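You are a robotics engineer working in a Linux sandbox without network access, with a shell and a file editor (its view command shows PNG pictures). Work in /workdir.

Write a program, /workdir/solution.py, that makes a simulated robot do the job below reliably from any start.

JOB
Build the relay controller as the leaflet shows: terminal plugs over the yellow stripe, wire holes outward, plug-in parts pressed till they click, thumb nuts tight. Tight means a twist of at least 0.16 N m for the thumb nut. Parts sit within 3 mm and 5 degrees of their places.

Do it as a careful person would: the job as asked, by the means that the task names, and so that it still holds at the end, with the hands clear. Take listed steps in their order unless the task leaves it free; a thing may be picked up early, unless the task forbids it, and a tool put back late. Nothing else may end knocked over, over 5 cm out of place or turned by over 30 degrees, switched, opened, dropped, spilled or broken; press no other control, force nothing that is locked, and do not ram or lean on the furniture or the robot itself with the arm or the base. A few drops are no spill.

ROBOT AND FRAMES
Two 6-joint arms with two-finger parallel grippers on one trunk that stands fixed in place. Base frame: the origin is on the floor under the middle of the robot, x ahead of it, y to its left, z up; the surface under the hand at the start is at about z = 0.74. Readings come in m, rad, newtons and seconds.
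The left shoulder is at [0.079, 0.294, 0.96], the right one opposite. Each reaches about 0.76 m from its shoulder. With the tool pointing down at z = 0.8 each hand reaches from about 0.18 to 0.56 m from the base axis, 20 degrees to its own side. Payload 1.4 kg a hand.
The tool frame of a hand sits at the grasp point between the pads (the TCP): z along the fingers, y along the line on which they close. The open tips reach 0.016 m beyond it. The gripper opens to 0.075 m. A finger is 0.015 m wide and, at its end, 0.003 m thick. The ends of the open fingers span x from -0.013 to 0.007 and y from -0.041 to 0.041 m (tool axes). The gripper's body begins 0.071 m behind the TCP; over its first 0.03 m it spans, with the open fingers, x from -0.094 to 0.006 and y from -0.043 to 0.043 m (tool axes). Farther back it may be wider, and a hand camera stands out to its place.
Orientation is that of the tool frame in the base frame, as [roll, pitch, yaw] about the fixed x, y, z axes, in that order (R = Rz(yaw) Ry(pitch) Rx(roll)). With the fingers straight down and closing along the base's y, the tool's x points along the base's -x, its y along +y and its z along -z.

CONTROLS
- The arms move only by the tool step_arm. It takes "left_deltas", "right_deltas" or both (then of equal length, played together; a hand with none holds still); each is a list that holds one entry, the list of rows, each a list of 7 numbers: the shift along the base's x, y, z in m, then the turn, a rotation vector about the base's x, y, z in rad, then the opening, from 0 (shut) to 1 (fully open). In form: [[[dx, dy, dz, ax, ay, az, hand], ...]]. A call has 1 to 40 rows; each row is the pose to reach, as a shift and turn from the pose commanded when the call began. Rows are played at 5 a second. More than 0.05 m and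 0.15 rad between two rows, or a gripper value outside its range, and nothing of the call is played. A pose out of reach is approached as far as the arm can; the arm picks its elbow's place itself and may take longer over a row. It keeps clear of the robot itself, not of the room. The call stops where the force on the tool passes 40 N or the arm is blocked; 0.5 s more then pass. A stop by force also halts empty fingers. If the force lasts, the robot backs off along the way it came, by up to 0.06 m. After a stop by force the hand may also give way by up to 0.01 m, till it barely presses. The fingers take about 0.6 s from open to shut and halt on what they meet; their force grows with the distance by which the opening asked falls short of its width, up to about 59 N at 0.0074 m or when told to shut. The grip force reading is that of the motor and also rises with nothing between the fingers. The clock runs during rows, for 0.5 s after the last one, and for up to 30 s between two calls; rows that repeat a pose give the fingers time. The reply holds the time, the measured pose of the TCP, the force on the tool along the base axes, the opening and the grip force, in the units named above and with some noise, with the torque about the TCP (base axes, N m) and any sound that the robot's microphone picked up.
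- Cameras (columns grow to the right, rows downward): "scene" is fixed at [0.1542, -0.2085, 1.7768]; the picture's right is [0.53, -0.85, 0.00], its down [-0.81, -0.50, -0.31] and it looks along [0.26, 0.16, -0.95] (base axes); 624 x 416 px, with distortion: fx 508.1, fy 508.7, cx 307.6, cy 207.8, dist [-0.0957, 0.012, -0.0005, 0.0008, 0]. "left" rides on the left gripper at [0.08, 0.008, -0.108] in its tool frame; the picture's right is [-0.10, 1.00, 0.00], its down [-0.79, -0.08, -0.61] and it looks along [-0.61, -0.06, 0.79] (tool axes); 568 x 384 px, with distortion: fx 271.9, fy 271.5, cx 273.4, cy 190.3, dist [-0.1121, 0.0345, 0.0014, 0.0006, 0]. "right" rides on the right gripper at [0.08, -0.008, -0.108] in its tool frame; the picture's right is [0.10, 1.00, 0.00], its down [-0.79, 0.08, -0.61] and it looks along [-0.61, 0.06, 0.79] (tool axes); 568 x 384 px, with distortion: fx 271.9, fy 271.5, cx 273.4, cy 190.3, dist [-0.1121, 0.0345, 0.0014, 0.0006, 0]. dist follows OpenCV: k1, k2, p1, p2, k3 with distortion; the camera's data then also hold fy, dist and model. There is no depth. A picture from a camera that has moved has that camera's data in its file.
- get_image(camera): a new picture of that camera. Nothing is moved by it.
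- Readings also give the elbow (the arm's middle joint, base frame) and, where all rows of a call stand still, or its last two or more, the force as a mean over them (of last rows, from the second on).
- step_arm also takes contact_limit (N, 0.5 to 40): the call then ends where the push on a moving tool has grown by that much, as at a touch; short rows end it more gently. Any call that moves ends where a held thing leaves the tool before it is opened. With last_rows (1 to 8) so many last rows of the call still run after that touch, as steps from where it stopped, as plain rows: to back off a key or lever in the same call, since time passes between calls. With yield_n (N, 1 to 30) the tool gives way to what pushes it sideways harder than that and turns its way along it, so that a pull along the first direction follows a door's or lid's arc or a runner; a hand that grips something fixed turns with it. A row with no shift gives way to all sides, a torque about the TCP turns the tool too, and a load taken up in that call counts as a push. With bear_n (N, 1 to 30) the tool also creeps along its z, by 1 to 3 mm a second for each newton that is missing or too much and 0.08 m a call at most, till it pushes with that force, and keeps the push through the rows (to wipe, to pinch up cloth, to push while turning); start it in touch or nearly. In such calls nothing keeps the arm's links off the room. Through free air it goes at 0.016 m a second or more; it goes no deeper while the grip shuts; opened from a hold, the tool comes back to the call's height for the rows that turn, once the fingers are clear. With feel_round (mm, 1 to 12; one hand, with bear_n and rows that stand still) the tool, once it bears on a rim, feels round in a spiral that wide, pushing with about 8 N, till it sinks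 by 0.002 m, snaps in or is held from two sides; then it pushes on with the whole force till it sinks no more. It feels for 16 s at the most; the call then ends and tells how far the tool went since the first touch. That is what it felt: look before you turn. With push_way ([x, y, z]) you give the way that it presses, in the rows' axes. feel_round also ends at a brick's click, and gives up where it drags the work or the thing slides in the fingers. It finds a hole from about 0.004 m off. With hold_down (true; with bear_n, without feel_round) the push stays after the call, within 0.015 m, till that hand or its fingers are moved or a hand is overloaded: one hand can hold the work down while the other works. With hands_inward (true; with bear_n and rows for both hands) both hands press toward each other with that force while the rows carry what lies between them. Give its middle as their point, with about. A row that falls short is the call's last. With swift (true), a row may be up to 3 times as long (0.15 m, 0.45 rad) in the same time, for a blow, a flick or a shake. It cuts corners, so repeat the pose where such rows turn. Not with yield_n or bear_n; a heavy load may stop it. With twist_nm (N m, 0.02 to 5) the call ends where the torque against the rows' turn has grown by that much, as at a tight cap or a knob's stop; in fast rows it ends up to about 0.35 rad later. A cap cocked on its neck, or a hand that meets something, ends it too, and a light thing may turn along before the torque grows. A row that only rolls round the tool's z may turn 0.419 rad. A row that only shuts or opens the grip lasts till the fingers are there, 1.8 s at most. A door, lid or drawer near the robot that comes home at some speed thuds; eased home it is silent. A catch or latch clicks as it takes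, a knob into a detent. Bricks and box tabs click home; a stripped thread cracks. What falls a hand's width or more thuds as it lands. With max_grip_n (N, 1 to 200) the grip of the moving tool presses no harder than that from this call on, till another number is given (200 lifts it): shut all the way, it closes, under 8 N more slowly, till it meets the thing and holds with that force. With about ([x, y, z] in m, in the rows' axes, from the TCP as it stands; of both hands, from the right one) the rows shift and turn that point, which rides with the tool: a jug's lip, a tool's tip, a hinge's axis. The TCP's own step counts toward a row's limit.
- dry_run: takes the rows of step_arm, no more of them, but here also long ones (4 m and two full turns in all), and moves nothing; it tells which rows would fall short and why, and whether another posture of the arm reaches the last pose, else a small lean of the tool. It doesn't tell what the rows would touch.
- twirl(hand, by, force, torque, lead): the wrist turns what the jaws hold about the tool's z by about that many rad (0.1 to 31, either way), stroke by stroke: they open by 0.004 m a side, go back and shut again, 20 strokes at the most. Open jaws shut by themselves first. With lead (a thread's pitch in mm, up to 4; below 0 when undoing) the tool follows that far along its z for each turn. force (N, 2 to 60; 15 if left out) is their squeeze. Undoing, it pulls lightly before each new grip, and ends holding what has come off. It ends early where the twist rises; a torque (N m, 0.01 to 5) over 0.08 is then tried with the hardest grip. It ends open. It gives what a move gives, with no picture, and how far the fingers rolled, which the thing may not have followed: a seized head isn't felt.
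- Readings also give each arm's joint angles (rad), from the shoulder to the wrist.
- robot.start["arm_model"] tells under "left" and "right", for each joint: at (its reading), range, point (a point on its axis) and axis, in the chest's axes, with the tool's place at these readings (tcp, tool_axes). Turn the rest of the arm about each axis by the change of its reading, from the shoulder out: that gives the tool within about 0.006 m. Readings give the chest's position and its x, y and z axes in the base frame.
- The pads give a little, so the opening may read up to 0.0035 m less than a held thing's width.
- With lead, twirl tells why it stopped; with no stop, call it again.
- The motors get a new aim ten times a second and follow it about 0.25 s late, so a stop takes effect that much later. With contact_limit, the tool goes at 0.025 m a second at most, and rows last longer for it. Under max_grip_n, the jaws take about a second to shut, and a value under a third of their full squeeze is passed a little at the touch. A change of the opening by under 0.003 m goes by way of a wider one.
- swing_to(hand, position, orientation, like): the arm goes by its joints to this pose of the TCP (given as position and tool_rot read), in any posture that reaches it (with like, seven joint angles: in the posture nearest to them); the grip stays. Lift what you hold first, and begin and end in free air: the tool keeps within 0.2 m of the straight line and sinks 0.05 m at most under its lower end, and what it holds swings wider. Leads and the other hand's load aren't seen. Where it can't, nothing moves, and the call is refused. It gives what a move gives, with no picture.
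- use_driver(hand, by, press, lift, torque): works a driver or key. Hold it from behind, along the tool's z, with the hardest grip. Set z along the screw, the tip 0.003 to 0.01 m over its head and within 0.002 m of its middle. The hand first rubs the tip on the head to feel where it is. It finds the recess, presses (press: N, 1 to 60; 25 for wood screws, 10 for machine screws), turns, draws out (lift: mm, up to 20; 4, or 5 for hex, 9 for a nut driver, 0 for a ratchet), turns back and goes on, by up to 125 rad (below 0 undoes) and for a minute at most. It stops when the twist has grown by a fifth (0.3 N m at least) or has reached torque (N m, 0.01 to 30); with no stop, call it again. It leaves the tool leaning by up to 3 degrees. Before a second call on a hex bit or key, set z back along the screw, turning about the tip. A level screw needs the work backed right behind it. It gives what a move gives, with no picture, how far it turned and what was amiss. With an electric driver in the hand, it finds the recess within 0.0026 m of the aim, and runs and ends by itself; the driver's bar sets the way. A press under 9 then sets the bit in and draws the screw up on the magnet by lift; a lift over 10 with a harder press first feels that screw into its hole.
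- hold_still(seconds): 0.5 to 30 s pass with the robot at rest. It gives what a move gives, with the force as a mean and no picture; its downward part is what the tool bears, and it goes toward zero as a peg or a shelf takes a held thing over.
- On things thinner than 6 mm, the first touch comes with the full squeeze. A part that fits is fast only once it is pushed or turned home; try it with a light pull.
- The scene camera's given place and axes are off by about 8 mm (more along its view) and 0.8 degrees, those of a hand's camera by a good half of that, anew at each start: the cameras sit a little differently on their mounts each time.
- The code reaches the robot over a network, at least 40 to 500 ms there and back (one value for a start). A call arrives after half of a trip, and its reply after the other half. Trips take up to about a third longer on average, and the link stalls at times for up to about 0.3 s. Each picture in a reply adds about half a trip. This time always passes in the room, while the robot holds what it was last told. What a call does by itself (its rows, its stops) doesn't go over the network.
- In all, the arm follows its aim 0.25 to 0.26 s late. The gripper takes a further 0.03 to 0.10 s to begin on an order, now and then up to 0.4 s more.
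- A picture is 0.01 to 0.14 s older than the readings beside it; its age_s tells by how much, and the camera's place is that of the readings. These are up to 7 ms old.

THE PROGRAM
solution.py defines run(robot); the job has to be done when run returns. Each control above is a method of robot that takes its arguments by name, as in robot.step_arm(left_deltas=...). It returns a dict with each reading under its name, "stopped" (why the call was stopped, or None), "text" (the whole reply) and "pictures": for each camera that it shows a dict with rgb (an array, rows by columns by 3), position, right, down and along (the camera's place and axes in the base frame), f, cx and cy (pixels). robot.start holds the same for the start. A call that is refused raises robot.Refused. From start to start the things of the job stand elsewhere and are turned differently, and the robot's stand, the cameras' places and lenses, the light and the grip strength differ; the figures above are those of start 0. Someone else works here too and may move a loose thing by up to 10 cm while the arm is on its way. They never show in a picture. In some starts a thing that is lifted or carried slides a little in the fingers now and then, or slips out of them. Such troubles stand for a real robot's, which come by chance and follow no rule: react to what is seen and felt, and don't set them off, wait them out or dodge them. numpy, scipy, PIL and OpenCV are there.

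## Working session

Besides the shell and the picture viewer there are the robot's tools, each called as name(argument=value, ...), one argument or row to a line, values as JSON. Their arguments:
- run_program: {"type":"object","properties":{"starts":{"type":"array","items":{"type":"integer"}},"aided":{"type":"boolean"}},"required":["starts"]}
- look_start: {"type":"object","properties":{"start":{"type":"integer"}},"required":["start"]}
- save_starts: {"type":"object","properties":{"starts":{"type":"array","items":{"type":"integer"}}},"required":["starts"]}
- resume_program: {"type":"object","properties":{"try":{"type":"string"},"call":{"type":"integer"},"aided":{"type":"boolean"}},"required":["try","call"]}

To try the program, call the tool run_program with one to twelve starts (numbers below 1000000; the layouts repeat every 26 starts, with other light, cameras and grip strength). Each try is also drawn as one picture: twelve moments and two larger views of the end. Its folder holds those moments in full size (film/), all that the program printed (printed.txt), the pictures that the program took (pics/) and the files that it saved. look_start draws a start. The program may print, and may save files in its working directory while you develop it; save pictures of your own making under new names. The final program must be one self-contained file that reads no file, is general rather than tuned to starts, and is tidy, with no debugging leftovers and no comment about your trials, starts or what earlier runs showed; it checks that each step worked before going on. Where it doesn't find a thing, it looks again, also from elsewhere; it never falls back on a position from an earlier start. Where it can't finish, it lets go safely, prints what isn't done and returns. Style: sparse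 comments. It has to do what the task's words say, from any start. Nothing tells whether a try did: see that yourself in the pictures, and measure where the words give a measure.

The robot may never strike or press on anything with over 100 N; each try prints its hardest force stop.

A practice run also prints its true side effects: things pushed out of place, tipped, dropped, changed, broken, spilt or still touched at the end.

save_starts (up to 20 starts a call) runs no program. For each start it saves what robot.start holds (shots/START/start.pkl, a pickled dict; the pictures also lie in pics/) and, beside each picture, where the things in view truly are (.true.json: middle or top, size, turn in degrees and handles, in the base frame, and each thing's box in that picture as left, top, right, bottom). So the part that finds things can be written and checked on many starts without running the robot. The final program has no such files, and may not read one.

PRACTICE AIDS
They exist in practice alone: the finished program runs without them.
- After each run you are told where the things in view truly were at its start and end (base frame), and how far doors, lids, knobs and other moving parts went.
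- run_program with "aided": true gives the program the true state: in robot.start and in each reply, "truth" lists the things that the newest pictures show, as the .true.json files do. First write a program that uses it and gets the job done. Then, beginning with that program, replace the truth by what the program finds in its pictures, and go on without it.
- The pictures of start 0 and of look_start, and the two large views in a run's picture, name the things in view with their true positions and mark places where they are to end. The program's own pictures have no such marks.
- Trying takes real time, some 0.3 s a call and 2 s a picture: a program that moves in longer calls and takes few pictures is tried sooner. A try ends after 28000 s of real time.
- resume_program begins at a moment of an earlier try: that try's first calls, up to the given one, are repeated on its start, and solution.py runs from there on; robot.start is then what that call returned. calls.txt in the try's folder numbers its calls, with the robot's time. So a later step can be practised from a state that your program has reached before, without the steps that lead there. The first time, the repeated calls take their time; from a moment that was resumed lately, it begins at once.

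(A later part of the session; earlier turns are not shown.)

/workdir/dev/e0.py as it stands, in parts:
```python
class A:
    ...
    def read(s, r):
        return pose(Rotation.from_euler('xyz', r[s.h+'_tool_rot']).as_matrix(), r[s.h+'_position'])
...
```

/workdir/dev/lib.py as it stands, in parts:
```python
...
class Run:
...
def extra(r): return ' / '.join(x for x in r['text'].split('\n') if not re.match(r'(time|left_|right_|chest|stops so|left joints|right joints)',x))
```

```bash
cd /workdir && cat src/30_models.py src/50_find.py; cat dev/log.py dev/lib.py sm.py show.py
```

```text
# ---------------------------------------------------------------- the kit
# All places are in the mat's frame: origin under the middle of the base plate, x away from the yellow stripe.
# A part's own frame has these axes once it is fitted, and its origin in the middle of its underside.

CORNERS = list(itertools.product((1, -1), (1, -1)))
TABLE_Z = -8 * MM
PLATE_Z = 5 * MM
STUD_TOP = 67 * MM
STUDS = [np.array([52.5 * a, 80 * b]) * MM for a, b in CORNERS]


def around(middle, half):
    return middle - half, middle + half


def level(z):
    return z, z


def fixture_solids():
    solids = [box((-93.7, 203.6), 388.6, (-8, 0), "mat", "pale", 0.3),
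              box(73.1, 103.9, (0, 5), "pale", "mat", 0.5),
              box((-73.3, -63.8), 60.2, level(5), "amber"),
              box((187.7, 199.8), 55, level(0), "amber", weight=0.5)]
    for a, b in CORNERS:
        solids += [box(around(25 * a, 7.1), around(97 * b, 2.1), level(5), "dark", "pale"),
                   rod(52.5 * a, 80 * b, 2.35, (5, 67), "any", weight=0.3),
                   box((73.4 * a, 82.6 * a), (75 * b, 113.6 * b), (0, 4.5), "dark"),
                   box((50 * a, 82.6 * a), (104.6 * b, 113.6 * b), (0, 4.5), "dark")]
    solids += [box((-69.8, 39.9), around(y, 3.95), (0, 7.8), "dark", "mat") for y in (195, 295, -195, -295)]
    return solids + [rod(x, y, 1.8, (0, 7), "any", weight=0) for x in (100, 165) for y in range(-300, -100, 50)]


FIXTURE = Shape(fixture_solids(), 6)
MAT_POINTS = np.array([(x, y, 0) for x in range(-85, 200, 15) for y in range(-375, 380, 15)
                       if x > 90 or abs(y) > 120]) * MM


LEAFLET = Shape([box((7, 307), 210, (-8, 0), "pale")], 100)
LEAFLET_SLOPE = 60 * DEG
LEAFLET_PRINT = Paint(Shape([box((24, 76), (-140, -62), level(0), "green"), box((35, 57), (68, 134), level(0), "green"),
                             box((20, 80), (-46, -30), level(0), "pale"), box((20, 80), (-172, -156), level(0), "pale"),
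                             *(box((116, 131), around(y, 21), level(0), "green") for y in (-151, -50, 50, 151))], 100), 16)

BOARD_Z = PLATE_Z + 12 * MM
SEAT_Z = 4.6 * MM
RIM_Z = 11 * MM
COVER_Z = BOARD_Z + 39.6 * MM
SOCKETS = {"relay": [(38, 0), (38, 40), (38, -40)], "processor module": [(-4, 57)],
           "green plug": [(-49.5, 28)], "orange plug": [(-49.5, -30)]}


def board_solids():
    def socket(name, length, width, colour, weight=1.0):
        return [box(around(x, length), around(y, width), (1.6, 10.9), colour, weight=weight) for x, y in SOCKETS[name]]

    return [box(62.5, 90, (0, 1.6), "green", weight=0), box(62.5, 90, level(1.6), "green"),
            *(rod(52.5 * a, 80 * b, 3.2, level(1.6), "any", "green") for a, b in CORNERS),
            *socket("relay", 16.4, 12.3, "dark"), *socket("processor module", 20.3, 15.3, "dark"),
            *socket("green plug", 9.6, 18.1, "green", 0.3), *socket("orange plug", 9.5, 14.3, "orange"),
            box(around(-6, 13), 19.1, (1.6, 27), "navy"), box(around(-6, 9), 16, level(27), "white", "navy"),
            rod(4, -52, 5, (1.6, 20), "any", weight=0.5), rod(-12, -68, 4, (1.6, 16), "any", weight=0.5)]


def cover_solids():
    return [box(62.5, 90, level(3), "any", weight=0.3), rod(0, 0, 10.9, (3, 20), "dark"),
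            *(box((58.5 * a, 62.6 * a), 70, (2.6, 3.4), "dark") for a in (1, -1))]


def tube_solids(length, colour, bore):
    return [rod(0, 0, 6.4, (0, length), colour), *(rod(0, 0, 3, level(z), bore, colour) for z in (-0.01, length))]


def plug_solids(poles, colour):
    places = 7.8 * (np.arange(poles) - (poles - 1) / 2)
    return [box(7.4, 4 * poles - 0.1, (0, 20.8), colour),
            *(box(level(-7.4), around(y, 2.4), (9.5, 16.3), "black", colour, 0.3) for y in places),
            *(rod(0, y, 2.4, level(20.8), "metal", colour, 0.3) for y in places)]


class Kind:
    """A sort of part. It is spotted by a patch of its colour and pinched at a point, across any axis with a span."""

    def __init__(self, name, solids, colour, count, pinch, spins=1, spans=None, reversible=False, patch=None):
        self.name, self.colour, self.count, self.spins, self.reversible = name, colour, count, spins, reversible
        self.large, self.round = spans is not None, spins > 2
        self.shape = Shape(solids, 5 if self.large else 2)
        self.paint = Paint(self.shape, 12 if self.large else np.median(self.shape.size) / MM / 4.5)
        self.pinch = np.array(pinch) * MM
        self.patch = self.shape.centre if patch is None else np.array(patch) * MM
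        self.spans = np.array(spans) * MM if self.large else self.shape.size


SHORT_SPACER = Kind("short spacer", tube_solids(12, "nylon", "dark"), "nylon", 4, (0, 0, 9), 24, reversible=True)
LONG_SPACER = Kind("long spacer", tube_solids(38, "dark", "dark"), "dark", 4, (0, 0, 25), 24, reversible=True)
RELAY = Kind("relay", [box(13.9, 9.9, (0, 30), "amber"), box(14.05, 10.05, (2, 8.4), "dark", weight=0.5),
                       box(10, 8.2, level(30), "pale", "amber")], "amber", 3, (0, 0, 21), 2)
ORANGE_PLUG = Kind("orange plug", plug_solids(3, "orange"), "orange", 1, (0, 0, 17))
GREEN_PLUG = Kind("green plug", plug_solids(4, "green"), "green", 1, (0, 0, 17))
MODULE = Kind("processor module", [box(17.9, 12.9, (0, 18.4), "navy"), box((-16, 4.9), 10.5, level(18.9), "metal", "navy")],
              "navy", 1, (0, 0, 16))
NUT = Kind("thumb nut", [rod(0, 0, 11.8, (4, 14), "red"), rod(0, 0, 6, (0, 4), "amber", weight=0.5),
                         rod(0, 0, 2.7, level(14), "red", "red")], "red", 4, (0, 0, 9.5), 24, patch=(0, 0, 9))
BOARD = Kind("board", board_solids(), "orange", 1, (-6, 0, 15), spans=(26, 38, 0), patch=(-49.5, -30, 6))
COVER = Kind("cover", cover_solids(), "dark", 1, (0, 0, 12), 2, spans=(22, 22, 0))
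ORDER = (SHORT_SPACER, BOARD, RELAY, ORANGE_PLUG, GREEN_PLUG, MODULE, LONG_SPACER, COVER, NUT)
STACK_Z = {SHORT_SPACER: PLATE_Z, BOARD: BOARD_Z, LONG_SPACER: BOARD_Z + 1.6 * MM, COVER: COVER_Z, NUT: COVER_Z + 3 * MM}
SMALL_KINDS = (RELAY, MODULE, GREEN_PLUG, ORANGE_PLUG, NUT, LONG_SPACER, SHORT_SPACER)


# ---------------------------------------------------------------- the gripper

# The outline that the hand's camera sees of a finger, in mm in the tool frame, y counted from its pad.
FINGER_OUTLINE = np.array([[7.3, 21.34, -46.35], [7.29, 7.34, -12.91], [7.06, 2.53, 14.69], [6.39, 0.05, 14.67],
                           [-4.11, 0.14, 15.15], [-16.57, 0.11, 1.28], [-48.42, 2.29, -33.78]]) * MM
FINGER_HULLS = [np.array(hull) * MM for hull in (
    [[7, 0, 15], [7, 2.5, 15], [-4, 0, 15], [-4, 2.5, 15], [7.3, 0, -13], [7.3, 7.4, -13], [-29, 0, -13], [-29, 7.4, -13]],
    [[7.3, 0, -13], [7.3, 7.4, -13], [-29, 0, -13], [-29, 7.4, -13], [7.3, 24, -52], [7.3, 24, -71], [7.3, 1, -71],
     [-65, 2, -52], [-65, 24, -52], [-80, 2, -71], [-80, 24, -71]])]
PALM_HULL = np.array(list(itertools.product((-94, 7), (-58, 58), (-63, -100)))) * MM
FULL_OPENING = 0.075
PINCH = np.array([0, 0, 9]) * MM


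def finger_probes():
    points = []
    for z in (15, 11, 6, 0, -7, -15, -24, -34, -46, -58):
        back, thickness = np.interp(z, (-58, 1, 15), (-72, -17, -5)), np.interp(z, (-50, -13, 15), (23, 7.4, 3))
        points += itertools.product(np.linspace(back, 7, 2 + int((7 - back) / 8)), (0, thickness), (z,))
    return np.array(points) * MM


FINGER_PROBES = finger_probes()
BODY_PROBES = np.vstack([
    list(itertools.product(np.linspace(-94, 7, 9), np.linspace(-48, 48, 9), (-68,))),
    list(itertools.product((-96, -45, 0), (-45, 0, 45), (-100, -135, -170))),
    apply(shift(80, 0, -108) @ turn(1, -38 * DEG), list(itertools.product((-24, 0, 24), (-30, -15, 0, 15, 30), (5, -12, -30))))]) * MM


def gripper_probes(width):
    finger = FINGER_PROBES + EY * width / 2
    return np.vstack([finger, finger * [1, -1, 1], BODY_PROBES])


class Fingers:
    """The outline of both fingers at one opening, for matching like a Shape."""

    def __init__(self, width):
        self.weight = np.ones(1)
        self.colour, self.outside = (np.array([COLOUR_NAMES.index(c)]) for c in ("dark", "any"))
        rows = []
        for a, b, n in zip(FINGER_OUTLINE, FINGER_OUTLINE[1:], (16, 12, 2, 2, 4, 24)):
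            along = unit(b - a)
            for t, side in itertools.product((np.arange(n) + 0.5) / n, (1, -1)):
                rows.append(np.array([a + t * (b - a) + EY * width / 2, along, np.cross(along, EX - EZ)]) * [1, side, 1])
        self.rows = np.array(rows)

    def edges(self, eye):
        n = len(self.rows)
        return np.zeros(n, int), *self.rows.transpose(1, 0, 2), np.ones(n, bool)


def gripper_mask(shot, mount, width):
    hulls = [(hull + EY * width / 2) * [1, side, 1] for hull in FINGER_HULLS for side in (1, -1)] + [PALM_HULL]
    return cv2.dilate(np.uint8(shot_at(shot, mount).without(hulls).blocked), np.ones((5, 5), np.uint8)) > 0


# ---------------------------------------------------------------- obstacles

class Terrain:
    """The height of whatever stands on the table, on a grid."""

    CELL = 0.002
    ORIGIN = np.array([-0.2, -0.64])
    CELLS = np.array([420, 640])

    def __init__(self, things, ground=None):
        self.heights = np.full(self.CELLS, TABLE_Z, np.float32) if ground is None else ground.heights.copy()
        self.grown = {0: self.heights}
        for shape, T in things:
            self.stamp(shape, T)

    def cells(self, points):
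        index = np.clip(np.rint((points[..., :2] - self.ORIGIN) / self.CELL).astype(int), 0, self.CELLS - 1)
        return index[..., 0], index[..., 1]

    def stamp(self, shape, T):
        rows, columns = self.cells(apply(T, shape.corners))
        index = np.mgrid[rows.min():rows.max() + 1, columns.min():columns.max() + 1].reshape(2, -1).T
        eye = apply(T, shape.centre) + 100 * EZ
        for some in np.array_split(index, 1 + len(index) // 4000):
            rays = np.c_[some * self.CELL + self.ORIGIN, np.zeros(len(some))] - eye
            top = eye[2] * (1 - shape.entry(apply(inv(T), eye), rays @ T[:3, :3]).min(1))
            self.heights[tuple(some.T)] = np.maximum(self.heights[tuple(some.T)], top)

    def height(self, points, margin=0.0):
        n = round(margin / self.CELL)
        if n not in self.grown:
            self.grown[n] = cv2.dilate(self.heights, np.uint8(np.hypot(*np.mgrid[-n:n + 1, -n:n + 1]) < n + 0.5))
        return self.grown[n][self.cells(points)]

    def clearance(self, poses, probes, margin):
        """How far the probes of each pose stay above everything within the margin of them."""
        world = probes @ np.swapaxes(poses[..., :3, :3], -1, -2) + poses[..., None, :3, 3]
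        return (world[..., 2] - self.height(world, margin)).min(-1)


# ---------------------------------------------------------------- finding parts

YAWS = turn(2, np.arange(24) * 15 * DEG)
# Upright, upside down, and on each of the four sides.
STANCES = np.array([turn(0, 0), turn(1, np.pi), *turn(1, [np.pi / 2, -np.pi / 2]), *turn(0, [np.pi / 2, -np.pi / 2])])
HALF_TURNS = np.array([np.eye(4), turn(0, np.pi), turn(1, np.pi), turn(2, np.pi)])
JITTER = np.random.default_rng(0).normal(size=(90, 6)) * (np.arange(90) > 0)[:, None]
LOOSE = spread(0.004, 0.15)
FLAT = spread((0.004, 0.004, 1e-5), (1e-4, 1e-4, 0.15))


class Part:
    def __init__(self, kind, T):
        self.kind, self.T, self.fitted = kind, T, False

    @property
    def centre(self):
        return apply(self.T, self.kind.shape.centre)


def about_centre(kind, T, turns):
    centre = pose(p=kind.patch)
    return T @ centre @ turns @ inv(centre)


def tidied(kind, T):
    """The same placement of a round part, with its y axis level and, if both ends are alike, its top up."""
    if kind.reversible and T[2, 2] < 0:
        T = about_centre(kind, T, HALF_TURNS[1])
    return T @ turn(2, np.arctan2(T[2, 1], T[2, 0])) if kind.round else T


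def squared(kind, T):
    """The nearest pose with one of the part's axes plumb, and how far it leans from that."""
    T = tidied(kind, T)
    k = np.argmax(abs(T[2, :3]))
    axis = np.cross(T[:3, k] * np.sign(T[2, k]), EZ)
    lean = np.arcsin(min(norm(axis), 1))
    return about_centre(kind, T, pose(rotation(T[:3, :3].T @ unit(axis) * lean))), lean


def nearest_shots(shots, point, others, count):
    seeing = [shot for shot in shots if shot.sees(point[None], others)[0]]
    return sorted(seeing, key=lambda shot: norm(shot.eye - point))[:count]


def neighbours(things, place):
    return [(shape, T) for shape, T in things
            if shape is not LEAFLET and norm(apply(T, shape.centre) - place) < 0.035 + norm(shape.size) / 2]


def unexplained(kind, shots, known):
    """The pictures without the known things that could be taken for this kind of part."""
    alike = [COLOUR_NAMES.index(c) for c in (("white", "any") if kind is SHORT_SPACER else (kind.colour,))]
    hulls = [apply(T, shape.hull(i, 0.001)) for shape, T in known
             for i in ([0] if shape.size.max() < 0.05 else np.flatnonzero(np.isin(shape.colour, alike)))
             if kind is not SHORT_SPACER or shape.half[i].max() < 0.04]
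    return [shot.without(hulls) for shot in shots]


def painted(paint, shots, poses):
    right, seen = paint.score(shots, poses)
    return right - 0.4 * seen


def climb(paint, shots, T, about, scales):
    """Moves a pose at random, by ever less, to where its colours fit the pictures best."""
    for shrink in (1, 0.7, 0.4):
        steps = JITTER * scales * shrink
        moves = np.tile(np.eye(4), (len(steps), 1, 1))
        moves[:, :3, :3] = Rotation.from_rotvec(steps[:, 3:]).as_matrix()
        centre = apply(T, about)
        moves[:, :3, 3] = centre + steps[:, :3] - moves[:, :3, :3] @ centre
        T = moves[painted(paint, shots, moves @ T).argmax()] @ T
    return T


def refine(kind, shots, T, ground, others, reaches=(5, 3, 2)):
    """Fits a part's pose, stands it on what is under it if it nearly does, and rates the result."""
    T, share = fit_pose(shots, kind.shape, T, reaches, LOOSE, others)
    flat, lean = squared(kind, T)
    gap = apply(flat, kind.shape.corners)[:, 2].min() - ground.height(apply(flat, kind.shape.centre))
    if not kind.large and lean < 8 * DEG and abs(gap) < 0.004:
        flat, flat_share = fit_pose(shots, kind.shape, raised(flat, -gap), (3, 2), FLAT, others)
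        if flat_share > 0.8 * share:
            T, share = flat, max(share, flat_share)
    return tidied(kind, T), share * kind.paint.rating(shots, T, others)


def identify(kind, shots, place, ground, others, hints=()):
    """The pose of such a part near this place that explains the pictures best, and its rating."""
    shots = unexplained(kind, nearest_shots(shots, place, [thing for thing in others if thing[0] is LEAFLET], 5), others)
    if not shots:
        return pose(p=place), 0.0
    others = neighbours(others, place)
    sectors = np.array_split(turn(2, np.arange(-21, 360 / kind.spins - 21, 3) * DEG), 4) if kind.large else [YAWS]
    stances = STANCES[[0] if kind.large else [0, 2] if kind.reversible else [0, 1, 2] if kind.round else range(6)]
    scales = np.array((0.003, 0.003, 0.003, 0.03, 0.03, 0.04) if kind.large else (0.003, 0.003, 0.0015, 0.08, 0.08, 0.15))

    def best_of(poses, count):
        poses = np.array(poses)
        return list(poses[np.argsort(-painted(kind.paint, shots, poses))[:count]])

    seeds = []
    for stance, yaws in itertools.product(stances, sectors):
        poses = yaws @ stance @ pose(p=-kind.patch)
        z = ground.height(place) + 0.004 * kind.large - apply(poses[0], kind.shape.corners)[:, 2].min()
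        seeds.append(climb(kind.paint, shots, best_of(shift(*place[:2], z) @ poses, 1)[0], kind.patch, scales))
    if not kind.large:
        seeds = best_of(seeds, 3)
        turned = [about_centre(kind, T, pose(rotation(T[2, :3] * np.pi / 2))) for T in seeds]
        seeds = best_of(seeds + [climb(kind.paint, shots, T, kind.patch, scales) for T in turned], 4)
    fits = []
    for T in [*seeds, *hints]:
        T = fit_pose(shots, kind.shape, T, (9, 6) if kind.large else (5,), LOOSE, others)[0]
        if not kind.large:
            T = max(about_centre(kind, T, HALF_TURNS), key=lambda twin: kind.paint.rating(shots, twin, others))
        fits.append(refine(kind, shots, T, ground, others, (4, 2, 2)))
    return max(fits, key=lambda fit: fit[1])


def certainty(kind, shots, T, others):
    """How much better this pose fits than the part turned round or over."""
    twins = HALF_TURNS[1:1 if kind.reversible or kind.large else 3 if kind.spins > 1 else 4]
    rivals = [kind.paint.rating(shots, twin, others) for twin in about_centre(kind, T, twins)]
    return kind.paint.rating(shots, T, others) - max(rivals, default=0)


def find_leaflet(shots):
    x, y, yaw = (a.ravel() for a in np.mgrid[0.22:0.4:0.012, -0.16:0.2:0.018, -0.36:0.37:0.06])
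    poses = turn(2, yaw) @ turn(1, -LEAFLET_SLOPE)
    poses[:, :3, 3] = np.c_[x, y, np.full(len(x), TABLE_Z)]
    shots = nearest_shots(shots, np.array([0.32, 0.0, 0.04]), (), 5)
    scores = np.concatenate([painted(LEAFLET_PRINT, shots, some) for some in np.array_split(poses, 8)])
    return climb(LEAFLET_PRINT, shots, poses[scores.argmax()], np.zeros(3), np.array([0.005, 0.008, 0, 0, 0, 0.03]))


class Evidence:
    """How the pictures colour each spot just above the ground."""

    CELL = 0.004

    def __init__(self, shots, low, high, ground, leaflet):
        grid = np.mgrid[low[0]:high[0]:self.CELL, low[1]:high[1]:self.CELL, :1][..., 0].transpose(1, 2, 0)
        grid[..., 2] = ndimage.grey_opening(ground.height(grid), 3) + 0.007
        self.grid, self.shots, self.views = grid, shots, []
        clear = (apply(inv(leaflet), grid)[..., 2] > 0) | (abs(apply(inv(leaflet), grid)[..., 1]) > 0.215)
        for shot in shots:
            uv = shot.project(grid)
            weight = shot.sees(grid, [(LEAFLET, leaflet)], uv) * clear / np.maximum(norm(grid - shot.eye), 0.25)
            self.views.append((np.int16(np.rint(uv)), np.float32(weight)))

    def places(self, kind, known):
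        """Spots that show the kind's colour, best first."""
        found, total = 0, 2
        for shot, (uv, weight) in zip(unexplained(kind, self.shots, known), self.views):
            weight = weight * shot.shows(uv)
            found, total = found + weight * shot.like(kind.colour, uv), total + weight
        span = min(np.median(kind.shape.size), 0.026)
        found = ndimage.gaussian_filter(found / total, 0.25 * span / self.CELL)
        peaks = (found == ndimage.maximum_filter(found, 2 * round(0.7 * span / self.CELL) + 1)) & (found > 0.1)
        return self.grid[peaks][np.argsort(-found[peaks])]


# ---- development logger
import pickle as _pk, time as _tm, os as _os, traceback as _tb
_LOG = [None]


def _fmt(a):
    if isinstance(a, np.ndarray) and a.shape == (4, 4):
        return '<%.1f %.1f %.1f | %.1f %.1f %.1f>' % (*a[:3, 3] * 1e3, *Rotation.from_matrix(a[:3, :3]).as_euler('xyz', degrees=True))
    if isinstance(a, np.ndarray): return '[' + ' '.join('%.1f' % x for x in a.ravel()) + ']'
    return '%.3f' % a if isinstance(a, (float, np.floating)) else str(a)


def trace(*a):
    r = _LOG[0]
    with open('trace.txt', 'a') as f:
        f.write('%4d %6.1f %s ' % (r.n, r.time, (r.pic or '').split('_')[0]) + ' '.join(_fmt(x) for x in a) + '\n')


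def mmdeg(o):
    return np.r_[o[:3] * 1e3, o[3:] / DEG]


class _Log:
    def __init__(self, robot):
        self._r = robot; self.start = robot.start; self.Refused = robot.Refused
        self._f = open('log.pkl', 'wb'); self._dump('start', {}, robot.start); self.n = 0; self.last = robot.start; self.t0 = _tm.time(); self.wall = 0
        self.pic = None; self.time = 0

    def _dump(self, name, kw, r):
        r = dict(r); r['pictures'] = {c: {k: v for k, v in p.items() if k != 'rgb'} for c, p in r.get('pictures', {}).items()}
        if name == 'get_image':
            fs = sorted((f for f in _os.listdir('pics') if f.endswith(kw['camera'] + '.png')), key=lambda f: int(f.split('_')[0]))
            self.pic = r['file'] = fs[-1] if fs else None
        _pk.dump((name, kw, r), self._f); self._f.flush()

    def note(self, tag, data):
        _pk.dump(('note', tag, data), self._f); self._f.flush()

    def __getattr__(self, name):
        fn = getattr(self._r, name)

        def call(**kw):
            t = _tm.time(); r = fn(**kw); self.wall += _tm.time() - t; self.n += 1; self.last = r; self.time = r.get('time', self.time)
            self._dump(name, kw, r)
            return r
        return call


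_look = Bench.look


def _look2(self, arm, held=()):
    s = _look(self, arm, held)
    _LOG[0].note('shot', dict(file=_LOG[0].pic, hand=arm.hand, T=s.T, tool=s.tool, gain=s.gain, share=s.share, focal=s.focal, centre=s.centre, dist=s.dist,
                              mount=arm.camera.mount, width=arm.width, q=arm.q, trim=arm.trim, held=[T for _, T in held], leaflet=self.leaflets[0][1],
                              parts=[(p.kind.name, p.T, p.fitted) for p in self.parts]))
    return s


Bench.look = _look2
_run = run


def run(robot):
    import warnings; warnings.filterwarnings('ignore', message='Gimbal')
    r = _LOG[0] = _Log(robot)
    try:
        _run(r)
    except Exception:
        trace(_tb.format_exc()); print(_tb.format_exc()[-400:])
    finally:
        print('wall %.0f calls %.0f cpu %.0f' % (_tm.time() - r.t0, r.wall, _tm.process_time()))
import glob
for _f in sorted(glob.glob('/workdir/src/*.py')): exec(compile(open(_f).read(),_f,'exec'))
_s=open('/workdir/dev/fix.py').read().split('\n',1)[1]; exec(_s)
def replay(run):
    L=load(run); st=L[0][2]
    sc=Shot(dict(st['pictures']['scene'],rgb=cv2.imread(f'{run}/pics/000_scene.png')[:,:,::-1].copy())); sc.balance()
    site,score=match_mat(sc,shift(.38,0,.748),0.25,np.arange(-10,11,2)*DEG)
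    cams={h:HandCamera(Calibration(h,site),inv(rd(st,h))@Shot(dict(st['pictures'][h],rgb=sc.raw)).T) for h in HANDS}
    for h in HANDS: cams[h].find_mount([dict(st['pictures'][h],rgb=cv2.imread(f'{run}/pics/000_{h}.png')[:,:,::-1].copy())])
    for h in HANDS: cams[h].locate(dict(st['pictures'][h],rgb=cv2.imread(f'{run}/pics/000_{h}.png')[:,:,::-1].copy()),jq(st,h),.075,[(FIXTURE,np.eye(4))],[])
    S=[]; thing=None
    for n,kw,r in L:
        if n=='note':
            if kw=='thing': thing=r
        elif 'left_position' in r: last=r
        elif n=='get_image' and kw['camera']!='scene':
            h=kw['camera']; q=(jq(last,h)+inverse(h,rd(last,h)))/2; pred=cams[h].calibration.tool(q)
            s=cams[h].locate(dict(r['pictures'][h],rgb=rgb(run,r)),q,last[h+'_grip_width'],[(FIXTURE,np.eye(4))],[]); s.thing=thing; s.hand=h; s.file=r['file']; thing=None; s.innov=offset_of(s.tool,pred); S.append(s)
    return site,cams,S
TRUE_SITE={0: (0.347, -0.005), 1: (0.397, -0.005), 2: (0.347, 0.045), 3: (0.397, -0.005), 4: (0.397, -0.005), 5: (0.397, -0.055), 6: (0.347, 0.045), 7: (0.347, -0.155), 8: (0.397, -0.005), 9: (0.347, -0.055), 10: (0.397, -0.055), 11: (0.347, 0.045), 12: (0.397, -0.105), 13: (0.347, -0.055), 14: (0.347, 0.045), 15: (0.347, -0.155), 16: (0.447, -0.055), 17: (0.347, -0.105), 18: (0.397, -0.055), 19: (0.397, -0.005), 20: (0.397, -0.055), 21: (0.397, -0.155), 22: (0.397, -0.005), 23: (0.347, -0.105), 24: (0.347, -0.105), 25: (0.397, -0.005)}
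def truth_pose(st,t):
    c=np.array(t['centre'])-[*TRUE_SITE[st],.748]
    return pose(p=c)@turn(2,(t['yaw']+90)*DEG)@shift(0,0,-t['size'][2]/2)
def rect(s,T,xs,ys,z,sc=5,grid=10):
    X,Y=np.meshgrid(np.arange(xs,-xs,-1/sc),np.arange(ys,-ys,-1/sc),indexing='ij')
    im=np.clip(s.colours(s.project(apply(T,np.stack([X,Y,0*X+z],-1)*MM)))*255,0,255).astype(np.uint8)[:,:,::-1].copy()
    if grid:
        for x in range(-(xs//grid)*grid,xs+1,grid):
            for y in range(-(ys//grid)*grid,ys+1,grid): cv2.circle(im,(int((ys-y)*sc),int((xs-x)*sc)),2 if x%50==0 and y%50==0 else 1,(0,0,255) if x and y else (0,255,255),-1)
    return im
KINDS={k.name:k for k in (BOARD,COVER,*SMALL_KINDS)}
def trace(*a): pass
def mmdeg(o): return np.r_[o[:3]*1e3,o[3:]/DEG]
np.set_printoptions(precision=2,suppress=True,linewidth=200)
def fmt(a): return '<%.1f %.1f %.1f | %.1f %.1f %.1f>' % (*a[:3, 3] * 1e3, *Rotation.from_matrix(a[:3, :3]).as_euler('xyz', degrees=True))
class Run:
    def __init__(s,name):
        s.dir=sorted(glob.glob(f'/workdir/runs/{name}'))[-1]; s.L=load(s.dir); s.N={int(r['file'].split('_')[0]):r for n,kw,r in s.L if n=='note' and kw=='shot'}
    def shot(s,k):
        r=s.N[k]; T=r['T']
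        x=Shot(dict(rgb=cv2.imread(f"{s.dir}/pics/{r['file']}")[:,:,::-1].copy(),f=r['focal'][0],fy=r['focal'][1],cx=r['centre'][0],cy=r['centre'][1],dist=r['dist'],right=T[:3,0],down=T[:3,1],along=T[:3,2],position=T[:3,3]))
        x.gain=r['gain']; x.tool=r['tool']; x.share=r['share']; x.blocked=gripper_mask(x,r['mount'],r['width']); x.r=r
        x.things=[(KINDS[n].shape,T) for n,T,f in r['parts']]; return x
def zoom(s,p,items=(),r=40,sc=4):
    return crop(draw(s,items,sc),s.project(np.array(p))+.5,r,sc)
def moves(d):
    """yields hand, kw, aim joints per row, q before, q after, reply, whether the aim is exactly known"""
    L=[x for x in load(d) if x[0]!='note']; aim={h:rd(L[0][2],h) for h in HANDS}; ok={h:True for h in HANDS}; last=L[0][2]; Q=lambda r,h:(jq(r,h)+inverse(h,rd(r,h)))/2
    for i,(n,kw,r) in enumerate(L):
        if n=='swing_to': aim[kw['hand']]=pose(Rotation.from_euler('xyz',kw['orientation']).as_matrix(),kw['position']); ok[kw['hand']]=True
        if n=='twirl': aim[kw['hand']]=rd(r,kw['hand']); ok[kw['hand']]=False
        if n=='step_arm':
            for h in HANDS:
                if h+'_deltas' in kw:
                    P=np.array([moved_by(aim[h],np.array(x[:6])) for x in kw[h+'_deltas'][0]]); aim[h]=P[-1]
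                    if r.get('stopped') or 'bear_n' in kw or 'out of reach' in r['text'] or "robot's body" in r['text']: aim[h]=rd(r,h); ok[h]=False
                    yield i,h,kw,inverse(h,P),Q(last,h),Q(r,h),r,ok[h]
        if 'left_position' in r: last=r
import re
def extra(r): return ' / '.join(x for x in r['text'].split('\n') if not re.match(r'(time|left_|right_|chest|stops so|left joints|right joints)',x))
import sys,glob,re,collections
for d in sorted(glob.glob(f'/workdir/runs/{sys.argv[1]}_*'),key=lambda d:int(d.split('start')[1])):
    L=open(d+'/trace.txt').read().splitlines(); W=[l.split() for l in L]
    c=collections.Counter(re.sub(r'[\d.]+','N',' '.join(w[3:]))[:75] for w in W if len(w)>3 and w[3] in('MISHAP','SKIPPED','CUT'))
    c=collections.Counter({re.sub(r'CUT None.*','CUT short',k).replace('MISHAP the ','').replace('stopped in row N ',''):v for k,v in c.items()})
    n=lambda t:sum(len(w)>3 and w[3]==t for w in W)
    print(d.split('/')[-1],'t=%s'%[w[1] for w in W if len(w)>3 and w[0].isdigit()][-1],'stock',[w[4] for w in W if len(w)>4 and w[3]=='stock'],'picks',n('===='),'dives',n('dive'),'sought',n('sought'),'|',' '.join(open(d+'/printed.txt').read().split())[-150:])
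    if c: print('     ',dict(c))
exec(open('dev/lib.py').read())
import sys
ims=[]; Rs={}
for a in sys.argv[1:]:
    d,ks=a.split(':')
    R=Rs.setdefault(d,Run(d))
    for k in map(int,ks.split(',')):
        s=R.shot(k)
        im=draw(s,[(FIXTURE,np.eye(4))]+s.things,1)
        cv2.putText(im,f'{d[4:]}:{k} {s.share:.2f}',(5,378),0,.5,(0,255,255),1); ims.append(im)
while len(ims)%3 and len(ims)>3: ims.append(0*ims[0])
cv2.imwrite('v/a.png',np.vstack([np.hstack(ims[i:i+3]) for i in range(0,len(ims),3)]))
```

```bash
cd /workdir && grep -E "====|MISHAP|CUT|confirm|press|lowered|goal| set " runs/013_start0/trace.txt | cut -c1-170 | sed -n 1,70p
```

```text
  50   78.8 061 ==== short spacer right 0.172 0.011 <116.0 -237.0 0.0 | 0.0 -0.0 -152.4> <116.0 -237.0 18.0 | 180.0 -0.0 -107.4>
  56   88.1 068 goal <52.5 -80.0 5.0 | 0.0 0.0 90.0> 0.114 <-22.0 -328.0 0.0 | 0.0 0.0 60.0> 4.250
  62  100.7 073 lowered [-0.2 0.4 -1.6 -0.0 -0.2 0.1]
  66  103.1 080 confirm short spacer True
  70  111.6 085 ==== short spacer right 0.245 0.011 <152.0 -144.1 0.0 | 0.0 -0.0 -106.2> <152.0 -144.1 20.0 | -180.0 0.0 103.8>
  76  121.3 092 goal <-52.5 -80.0 5.0 | 0.0 0.0 30.0> 0.169 <-22.0 -328.0 0.0 | -0.0 0.0 30.0> 4.306
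  82  133.9 097 lowered [-0.3 0.3 -1.2 -0.1 -0.2 0.1]
  86  136.3 104 confirm short spacer True
  90  143.8 109 ==== short spacer right 0.368 0.011 <191.7 -106.3 0.0 | 0.0 -0.0 -112.9> <191.7 -106.3 18.0 | -180.0 0.0 97.1>
  96  153.7 116 goal None inf <-22.0 -328.0 0.5 | -0.0 -0.0 30.0> 4.351
  99  161.1 118 set [-1.5 0.1 5.9 -0.0 0.3 -0.1]
 112  181.0 135 ==== short spacer right 0.248 0.011 <-22.7 -330.9 12.0 | -0.0 -0.3 -31.6> <-22.8 -330.8 30.0 | -179.7 0.0 -121.6>
 119  188.1 142 goal <-52.5 80.0 5.0 | 0.0 0.0 -135.0> 0.182 <-22.0 -328.0 0.0 | 0.0 0.0 -45.0> 4.316
 125  199.8 147 lowered [-0.9 -0.1 -0.6 -0.1 -0.1 0.0]
 129  202.2 153 confirm short spacer True
 133  208.1 158 ==== short spacer right 0.829 0.011 <217.7 -157.1 -8.0 | 0.0 -0.0 -48.5> <215.4 -156.9 10.3 | -180.0 15.0 176.5>
 140  215.2 165 goal <52.5 80.0 5.0 | 0.0 0.0 0.0> 0.530 <-22.0 152.0 0.0 | 0.0 0.0 15.0> 4.472
 146  225.2 170 lowered [-1.6 -0.1 -0.0 -0.2 -0.1 0.2]
 150  228.1 176 confirm short spacer True
 158  242.1 185 ==== board left 0.459 0.011 <33.8 378.6 -1.0 | -0.0 -0.1 -96.0> <34.4 383.8 23.0 | -180.0 -4.9 84.0>
 164  252.6 192 goal <0.0 0.0 17.0 | 0.0 0.0 0.0> 0.211 <-15.0 245.0 7.8 | -0.0 0.0 60.0> 4.297
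 170  263.3 196 lowered [-0.4 -1.2 -0.9 0.0 -0.1 -0.1]
 174  265.7 203 confirm board True
 178  272.6 207 ==== relay left 0.226 0.011 <110.2 211.5 -0.0 | 0.0 0.0 85.3> <110.2 211.5 30.0 | -180.0 0.0 85.3>
 184  279.4 214 goal <38.0 40.0 21.6 | 0.0 0.0 180.0> 0.163 <-22.0 152.0 0.0 | -0.0 0.0 135.0> 4.295
 235  364.7 268 set [15.9 -6.5 38.7 -1.0 -3.6 -0.4]
 258  399.2 294 ==== relay left 6.170 0.011 <329.6 234.4 -8.0 | 0.0 0.0 173.2> <323.3 235.2 19.4 | -180.0 45.0 173.2>
 264  406.3 300 goal <38.0 40.0 21.6 | 0.0 0.0 180.0> 3.967 <130.0 144.0 0.0 | -0.0 0.0 105.0> 5.867
 271  417.7 306 press 10 [-9.0 6.7 -13.3 1.4 2.2 -0.6] 
 273  419.4 309 CUT None w: [0.105, -0.334, 1.221] left joints allow a turn about the tool's z of: [2.618, -1.396] chest position: [-0.0002, -0.0, 0.9599] chest axes: [[1
 273  419.4 309 press 17 [-14.6 9.0 -18.2 2.1 3.5 -1.0] 
 275  420.4 311 CUT None lbow: [0.105, -0.334, 1.221] left joints allow a turn about the tool's z of: [2.618, 0.0] chest position: [-0.0002, -0.0, 0.9599] chest axes: [[1
 275  420.4 311 press 24 [-14.4 8.7 -18.2 2.0 3.6 -1.0] 
 277  421.4 313 CUT None lbow: [0.105, -0.334, 1.221] left joints allow a turn about the tool's z of: [2.618, 0.0] chest position: [-0.0002, -0.0, 0.9599] chest axes: [[1
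 277  421.4 313 press 30 [-14.3 8.6 -18.6 2.0 3.9 -1.0] 
 279  422.4 315 CUT None lbow: [0.105, -0.334, 1.221] left joints allow a turn about the tool's z of: [2.618, 0.0] chest position: [-0.0002, -0.0, 0.9599] chest axes: [[1
 280  423.2 315 CUT None lbow: [0.105, -0.334, 1.221] left joints allow a turn about the tool's z of: [2.618, 0.0] chest position: [-0.0002, -0.0, 0.9599] chest axes: [[1
 284  431.5 315 press 10 [-9.4 7.8 -14.2 1.7 2.4 -0.2] 
 286  433.3 322 CUT None w: [0.105, -0.334, 1.221] left joints allow a turn about the tool's z of: [2.443, -1.396] chest position: [-0.0002, -0.0, 0.9599] chest axes: [[1
 286  433.3 322 press 17 [-14.3 10.7 -18.5 2.4 3.8 -0.4] 
 288  434.3 325 CUT None lbow: [0.105, -0.334, 1.221] left joints allow a turn about the tool's z of: [2.443, 0.0] chest position: [-0.0002, -0.0, 0.9599] chest axes: [[1
 288  434.3 325 press 24 [-14.5 10.0 -18.5 2.3 4.0 -0.5] 
 290  435.3 327 CUT None lbow: [0.105, -0.334, 1.221] left joints allow a turn about the tool's z of: [2.443, 0.0] chest position: [-0.0002, -0.0, 0.9599] chest axes: [[1
 290  435.3 327 press 30 [-14.7 10.1 -18.7 2.3 4.0 -0.4] 
 292  436.4 329 CUT None lbow: [0.105, -0.334, 1.221] left joints allow a turn about the tool's z of: [2.443, 0.0] chest position: [-0.0002, -0.0, 0.9599] chest axes: [[1
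 293  437.2 329 CUT None lbow: [0.105, -0.334, 1.221] left joints allow a turn about the tool's z of: [2.443, 0.0] chest position: [-0.0002, -0.0, 0.9599] chest axes: [[1
 297  445.4 329 press 10 [-8.4 7.9 -14.1 1.9 2.5 -0.2] 
 299  447.4 336 CUT None w: [0.105, -0.334, 1.221] left joints allow a turn about the tool's z of: [2.269, -1.396] chest position: [-0.0002, -0.0, 0.9599] chest axes: [[1
 299  447.4 336 press 17 [-14.8 9.2 -18.8 2.3 3.8 -0.7] 
 301  448.4 338 CUT None w: [0.105, -0.334, 1.221] left joints allow a turn about the tool's z of: [2.269, -1.396] chest position: [-0.0002, -0.0, 0.9599] chest axes: [[1
 301  448.4 338 press 24 [-14.5 9.7 -18.9 2.3 3.9 -0.6] 
 303  449.4 340 CUT None w: [0.105, -0.334, 1.221] left joints allow a turn about the tool's z of: [2.269, -1.396] chest position: [-0.0002, -0.0, 0.9599] chest axes: [[1
 303  449.4 340 press 30 [-14.6 9.6 -18.9 2.3 4.0 -0.6] 
 305  450.4 342 CUT None w: [0.105, -0.334, 1.221] left joints allow a turn about the tool's z of: [2.269, -1.396] chest position: [-0.0002, -0.0, 0.9599] chest axes: [[1
 306  451.2 342 CUT None w: [0.105, -0.334, 1.221] left joints allow a turn about the tool's z of: [2.269, -1.396] chest position: [-0.0002, -0.0, 0.9599] chest axes: [[1
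 311  459.7 347 press 10 [-9.5 4.9 -14.3 1.5 2.3 -0.6] 
 313  461.5 351 CUT None w: [0.105, -0.334, 1.221] left joints allow a turn about the tool's z of: [2.269, -1.396] chest position: [-0.0002, -0.0, 0.9599] chest axes: [[1
 313  461.5 351 press 17 [-14.5 8.9 -18.8 2.2 3.7 -0.8] 
 315  462.5 353 CUT None w: [0.105, -0.334, 1.221] left joints allow a turn about the tool's z of: [2.269, -1.396] chest position: [-0.0002, -0.0, 0.9599] chest axes: [[1
 315  462.5 353 press 24 [-14.5 8.9 -18.8 2.2 3.7 -0.8] 
 317  463.5 355 CUT None w: [0.105, -0.334, 1.221] left joints allow a turn about the tool's z of: [2.269, -1.396] chest position: [-0.0002, -0.0, 0.9599] chest axes: [[1
 317  463.5 355 press 30 [-14.6 8.7 -18.8 2.2 3.7 -0.8] 
 319  464.5 357 CUT None w: [0.105, -0.334, 1.221] left joints allow a turn about the tool's z of: [2.269, -1.396] chest position: [-0.0002, -0.0, 0.9599] chest axes: [[1
 320  465.3 357 CUT None w: [0.105, -0.334, 1.221] left joints allow a turn about the tool's z of: [2.269, -1.396] chest position: [-0.0002, -0.0, 0.9599] chest axes: [[1
 324  473.5 357 press 10 [-6.4 7.0 -13.8 1.6 2.4 -0.2] 
 326  475.3 364 CUT None w: [0.105, -0.334, 1.221] left joints allow a turn about the tool's z of: [2.269, -1.396] chest position: [-0.0002, -0.0, 0.9599] chest axes: [[1
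 326  475.3 364 press 17 [-12.7 10.0 -19.2 2.4 4.0 -0.7] 
 328  476.3 366 CUT None w: [0.105, -0.334, 1.221] left joints allow a turn about the tool's z of: [2.269, -1.396] chest position: [-0.0002, -0.0, 0.9599] chest axes: [[1
 328  476.3 366 press 24 [-12.8 9.9 -19.3 2.3 4.0 -0.6] 
 330  477.3 368 CUT None w: [0.105, -0.334, 1.221] left joints allow a turn about the tool's z of: [2.269, -1.396] chest position: [-0.0002, -0.0, 0.9599] chest axes: [[1
```

```bash
cd /workdir && awk '$1>=174 && $1<=272' runs/013_start0/trace.txt | cut -c1-150 | grep -v " over "; python show.py 013_start0:203,214,216,218,222,266 2>&1 | tail -2
```

```text
 174  265.7 203 track 0.794 0.612 0.527 [-0.8 0.6 -0.5 0.0 -0.1 0.0]
 174  265.7 203 confirm board True
 178  272.6 207 inspect relay 2 0.627 0.418 <110.2 211.5 -0.0 | 0.0 0.0 85.3>
 178  272.6 207 ==== relay left 0.226 0.011 <110.2 211.5 -0.0 | 0.0 0.0 85.3> <110.2 211.5 30.0 | -180.0 0.0 85.3>
 180  276.0 209 track 0.835 0.729 0.703 [0.0 -0.4 -0.0 0.0 0.0 -0.2]
 181  277.9 209 down [1.0 -0.8 -0.3]
 182  277.9 212 track 0.847 0.724 0.686 [-0.1 0.1 -0.0 0.0 0.0 -0.1]
 182  277.9 212 miss [1.6 -0.5 -0.2]
 183  279.4 212 gripped 19.100 20.100
 184  279.4 214 sense 0.821 0.470 0.901 [0.9 -0.0 -0.0 0.0 1.2 -0.0] <109.7 211.1 -0.6 | -0.1 -1.0 85.0>
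 184  279.4 214 goal <38.0 40.0 21.6 | 0.0 0.0 180.0> 0.163 <-22.0 152.0 0.0 | -0.0 0.0 135.0> 4.295
 186  284.0 216 sense 0.652 0.476 0.557 [0.0 0.1 0.9 0.0 0.1 0.0] <39.1 40.1 45.7 | -0.2 -0.1 180.0>
 188  286.6 218 sense 0.660 0.459 0.560 [-0.0 -0.0 0.0 0.0 -0.1 -0.0] <37.6 39.8 35.5 | -0.0 0.2 179.8>
 189  288.6 218 dive 0 [0.0 0.0] [0.0 0.0] [-0.2 0.2 2.6]
 192  293.6 218 dive 1 [1.0 -0.5] [-0.1 0.1] [0.3 -1.5 2.9]
 195  298.6 218 dive 2 [1.0 1.0] [-0.4 -0.3] [2.3 1.1 2.9]
 198  301.9 229 sense 0.665 0.449 0.695 [0.1 -0.0 1.0 -0.0 0.1 0.0] <38.3 40.2 30.6 | 0.1 0.2 -179.9>
 199  303.9 229 dive 3 [-1.0 1.0] [0.0 -0.3] [-0.1 -0.2 1.9]
 202  308.9 229 dive 4 [-1.0 2.0] [0.3 -0.7] [0.4 0.4 1.9]
 205  314.1 229 dive 5 [-2.0 1.0] [0.8 -1.2] [0.5 0.4 1.8]
 208  317.4 240 sense 0.670 0.462 0.729 [-0.2 0.0 0.5 -0.0 -0.8 0.0] <38.6 40.1 30.5 | 0.4 1.3 -179.8>
 209  319.8 240 dive 6 [-2.5 0.0] [1.6 -1.4] [0.4 -0.8 1.3]
 212  325.0 240 dive 7 [-2.0 1.0] [2.6 -1.7] [0.5 0.4 1.1]
 215  330.2 240 dive 8 [-2.5 0.0] [3.4 -1.9] [-1.3 -1.4 1.3]
 218  333.6 251 sense 0.645 0.465 0.738 [-0.0 -0.0 0.0 -0.0 -0.1 0.0] <38.1 40.3 31.0 | 0.3 1.1 -179.8>
 219  336.0 251 dive 9 [-2.0 1.5] [3.8 -2.4] [0.6 0.4 0.9]
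 222  341.4 251 dive 10 [-2.0 1.5] [4.7 -2.7] [0.3 -0.2 1.0]
 225  346.9 251 dive 11 [-2.0 1.5] [5.4 -3.3] [0.1 -0.2 1.2]
 228  350.3 262 sense 0.629 0.460 0.735 [-0.0 0.1 0.1 -0.0 -0.1 0.0] <37.8 40.3 30.5 | 0.7 1.5 -179.8>
 229  352.9 262 dive 12 [-2.0 1.5] [6.1 -3.8] [1.0 -0.2 1.6]
 232  358.7 262 dive 13 [-2.0 1.5] [7.1 -4.4] [0.1 -0.9 1.5]
 234  361.5 268 sense 0.233 0.119 0.593 [0.0 -0.3 0.1 -0.0 0.1 -0.1] <-17.0 150.0 52.7 | 0.2 1.8 134.8>
 235  364.7 268 set [15.9 -6.5 38.7 -1.0 -3.6 -0.4]
 241  373.3 276 inspect relay 2 0.089 0.032 <-25.0 153.7 30.0 | 180.0 -0.0 133.9>
 243  379.6 278 inspect relay 3 0.069 0.207 <-23.5 150.2 30.0 | -180.0 0.0 -135.4>
 254  391.3 290 sought relay [-0.0 0.2 0.0] <211.7 93.0 2.0 | -90.0 0.0 -89.4> <329.0 234.6 -8.0 | 0.0 0.0 173.8>
 258  399.2 294 inspect relay 2 0.560 0.449 <329.6 234.4 -8.0 | 0.0 0.0 173.2>
 258  399.2 294 ==== relay left 6.170 0.011 <329.6 234.4 -8.0 | 0.0 0.0 173.2> <323.3 235.2 19.4 | -180.0 45.0 173.2>
 260  402.7 296 track 0.000 0.588 0.582 [-2.5 2.9 -0.0 -0.0 -0.0 0.9]
 261  404.7 296 down [-0.0 0.7 -0.5]
 262  404.7 298 track 0.000 0.461 0.454 [-0.8 -0.4 -0.0 0.0 -0.0 -0.5]
 262  404.7 298 miss [-1.1 1.1 1.0]
 263  406.3 298 gripped 19.100 20.100
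 264  406.3 300 sense 0.000 0.530 0.860 [-0.8 0.2 0.8 0.0 0.5 0.0] <328.7 237.6 -8.3 | -0.2 -0.4 174.0>
 264  406.3 300 goal <38.0 40.0 21.6 | 0.0 0.0 180.0> 3.967 <130.0 144.0 0.0 | -0.0 0.0 105.0> 5.867
 267  410.3 304 sense 0.161 0.506 0.856 [0.0 0.0 -0.0 0.0 0.1 -0.0] <36.6 40.1 43.8 | -0.2 -0.4 179.9>
 269  412.9 306 sense 0.125 0.506 0.812 [0.0 0.0 -0.0 0.0 0.1 -0.0] <37.8 41.2 32.6 | -0.2 -0.5 179.8>
 270  414.9 306 dive 0 [0.0 0.0] [0.0 0.0] [-1.4 0.9 -10.6]
 271  417.7 306 press 10 [-9.0 6.7 -13.3 1.4 2.2 -0.6] 
 272  417.7 309 sense 0.147 0.449 0.535 [-0.0 -0.0 -0.1 -0.0 0.1 -0.0] <29.6 46.5 7.5 | -1.4 -2.3 179.5>
  File "<string>", line 40, in shot
KeyError: 222
```

```bash
cd /workdir && python show.py 013_start0:203,214,216,218,229,262 2>&1 | tail -2; python - <<'E'
exec(open('dev/lib.py').read())
R=Run('013_start0')
L=[x for x in R.L if x[0]!='note']
for i in range(180,236):
    n,kw,r=L[i]
    if 'text' in r and n!='get_image' and extra(r).strip(' /'): print(i,n,extra(r)[:200])
E
```

```text
189 step_arm heard: snap
```

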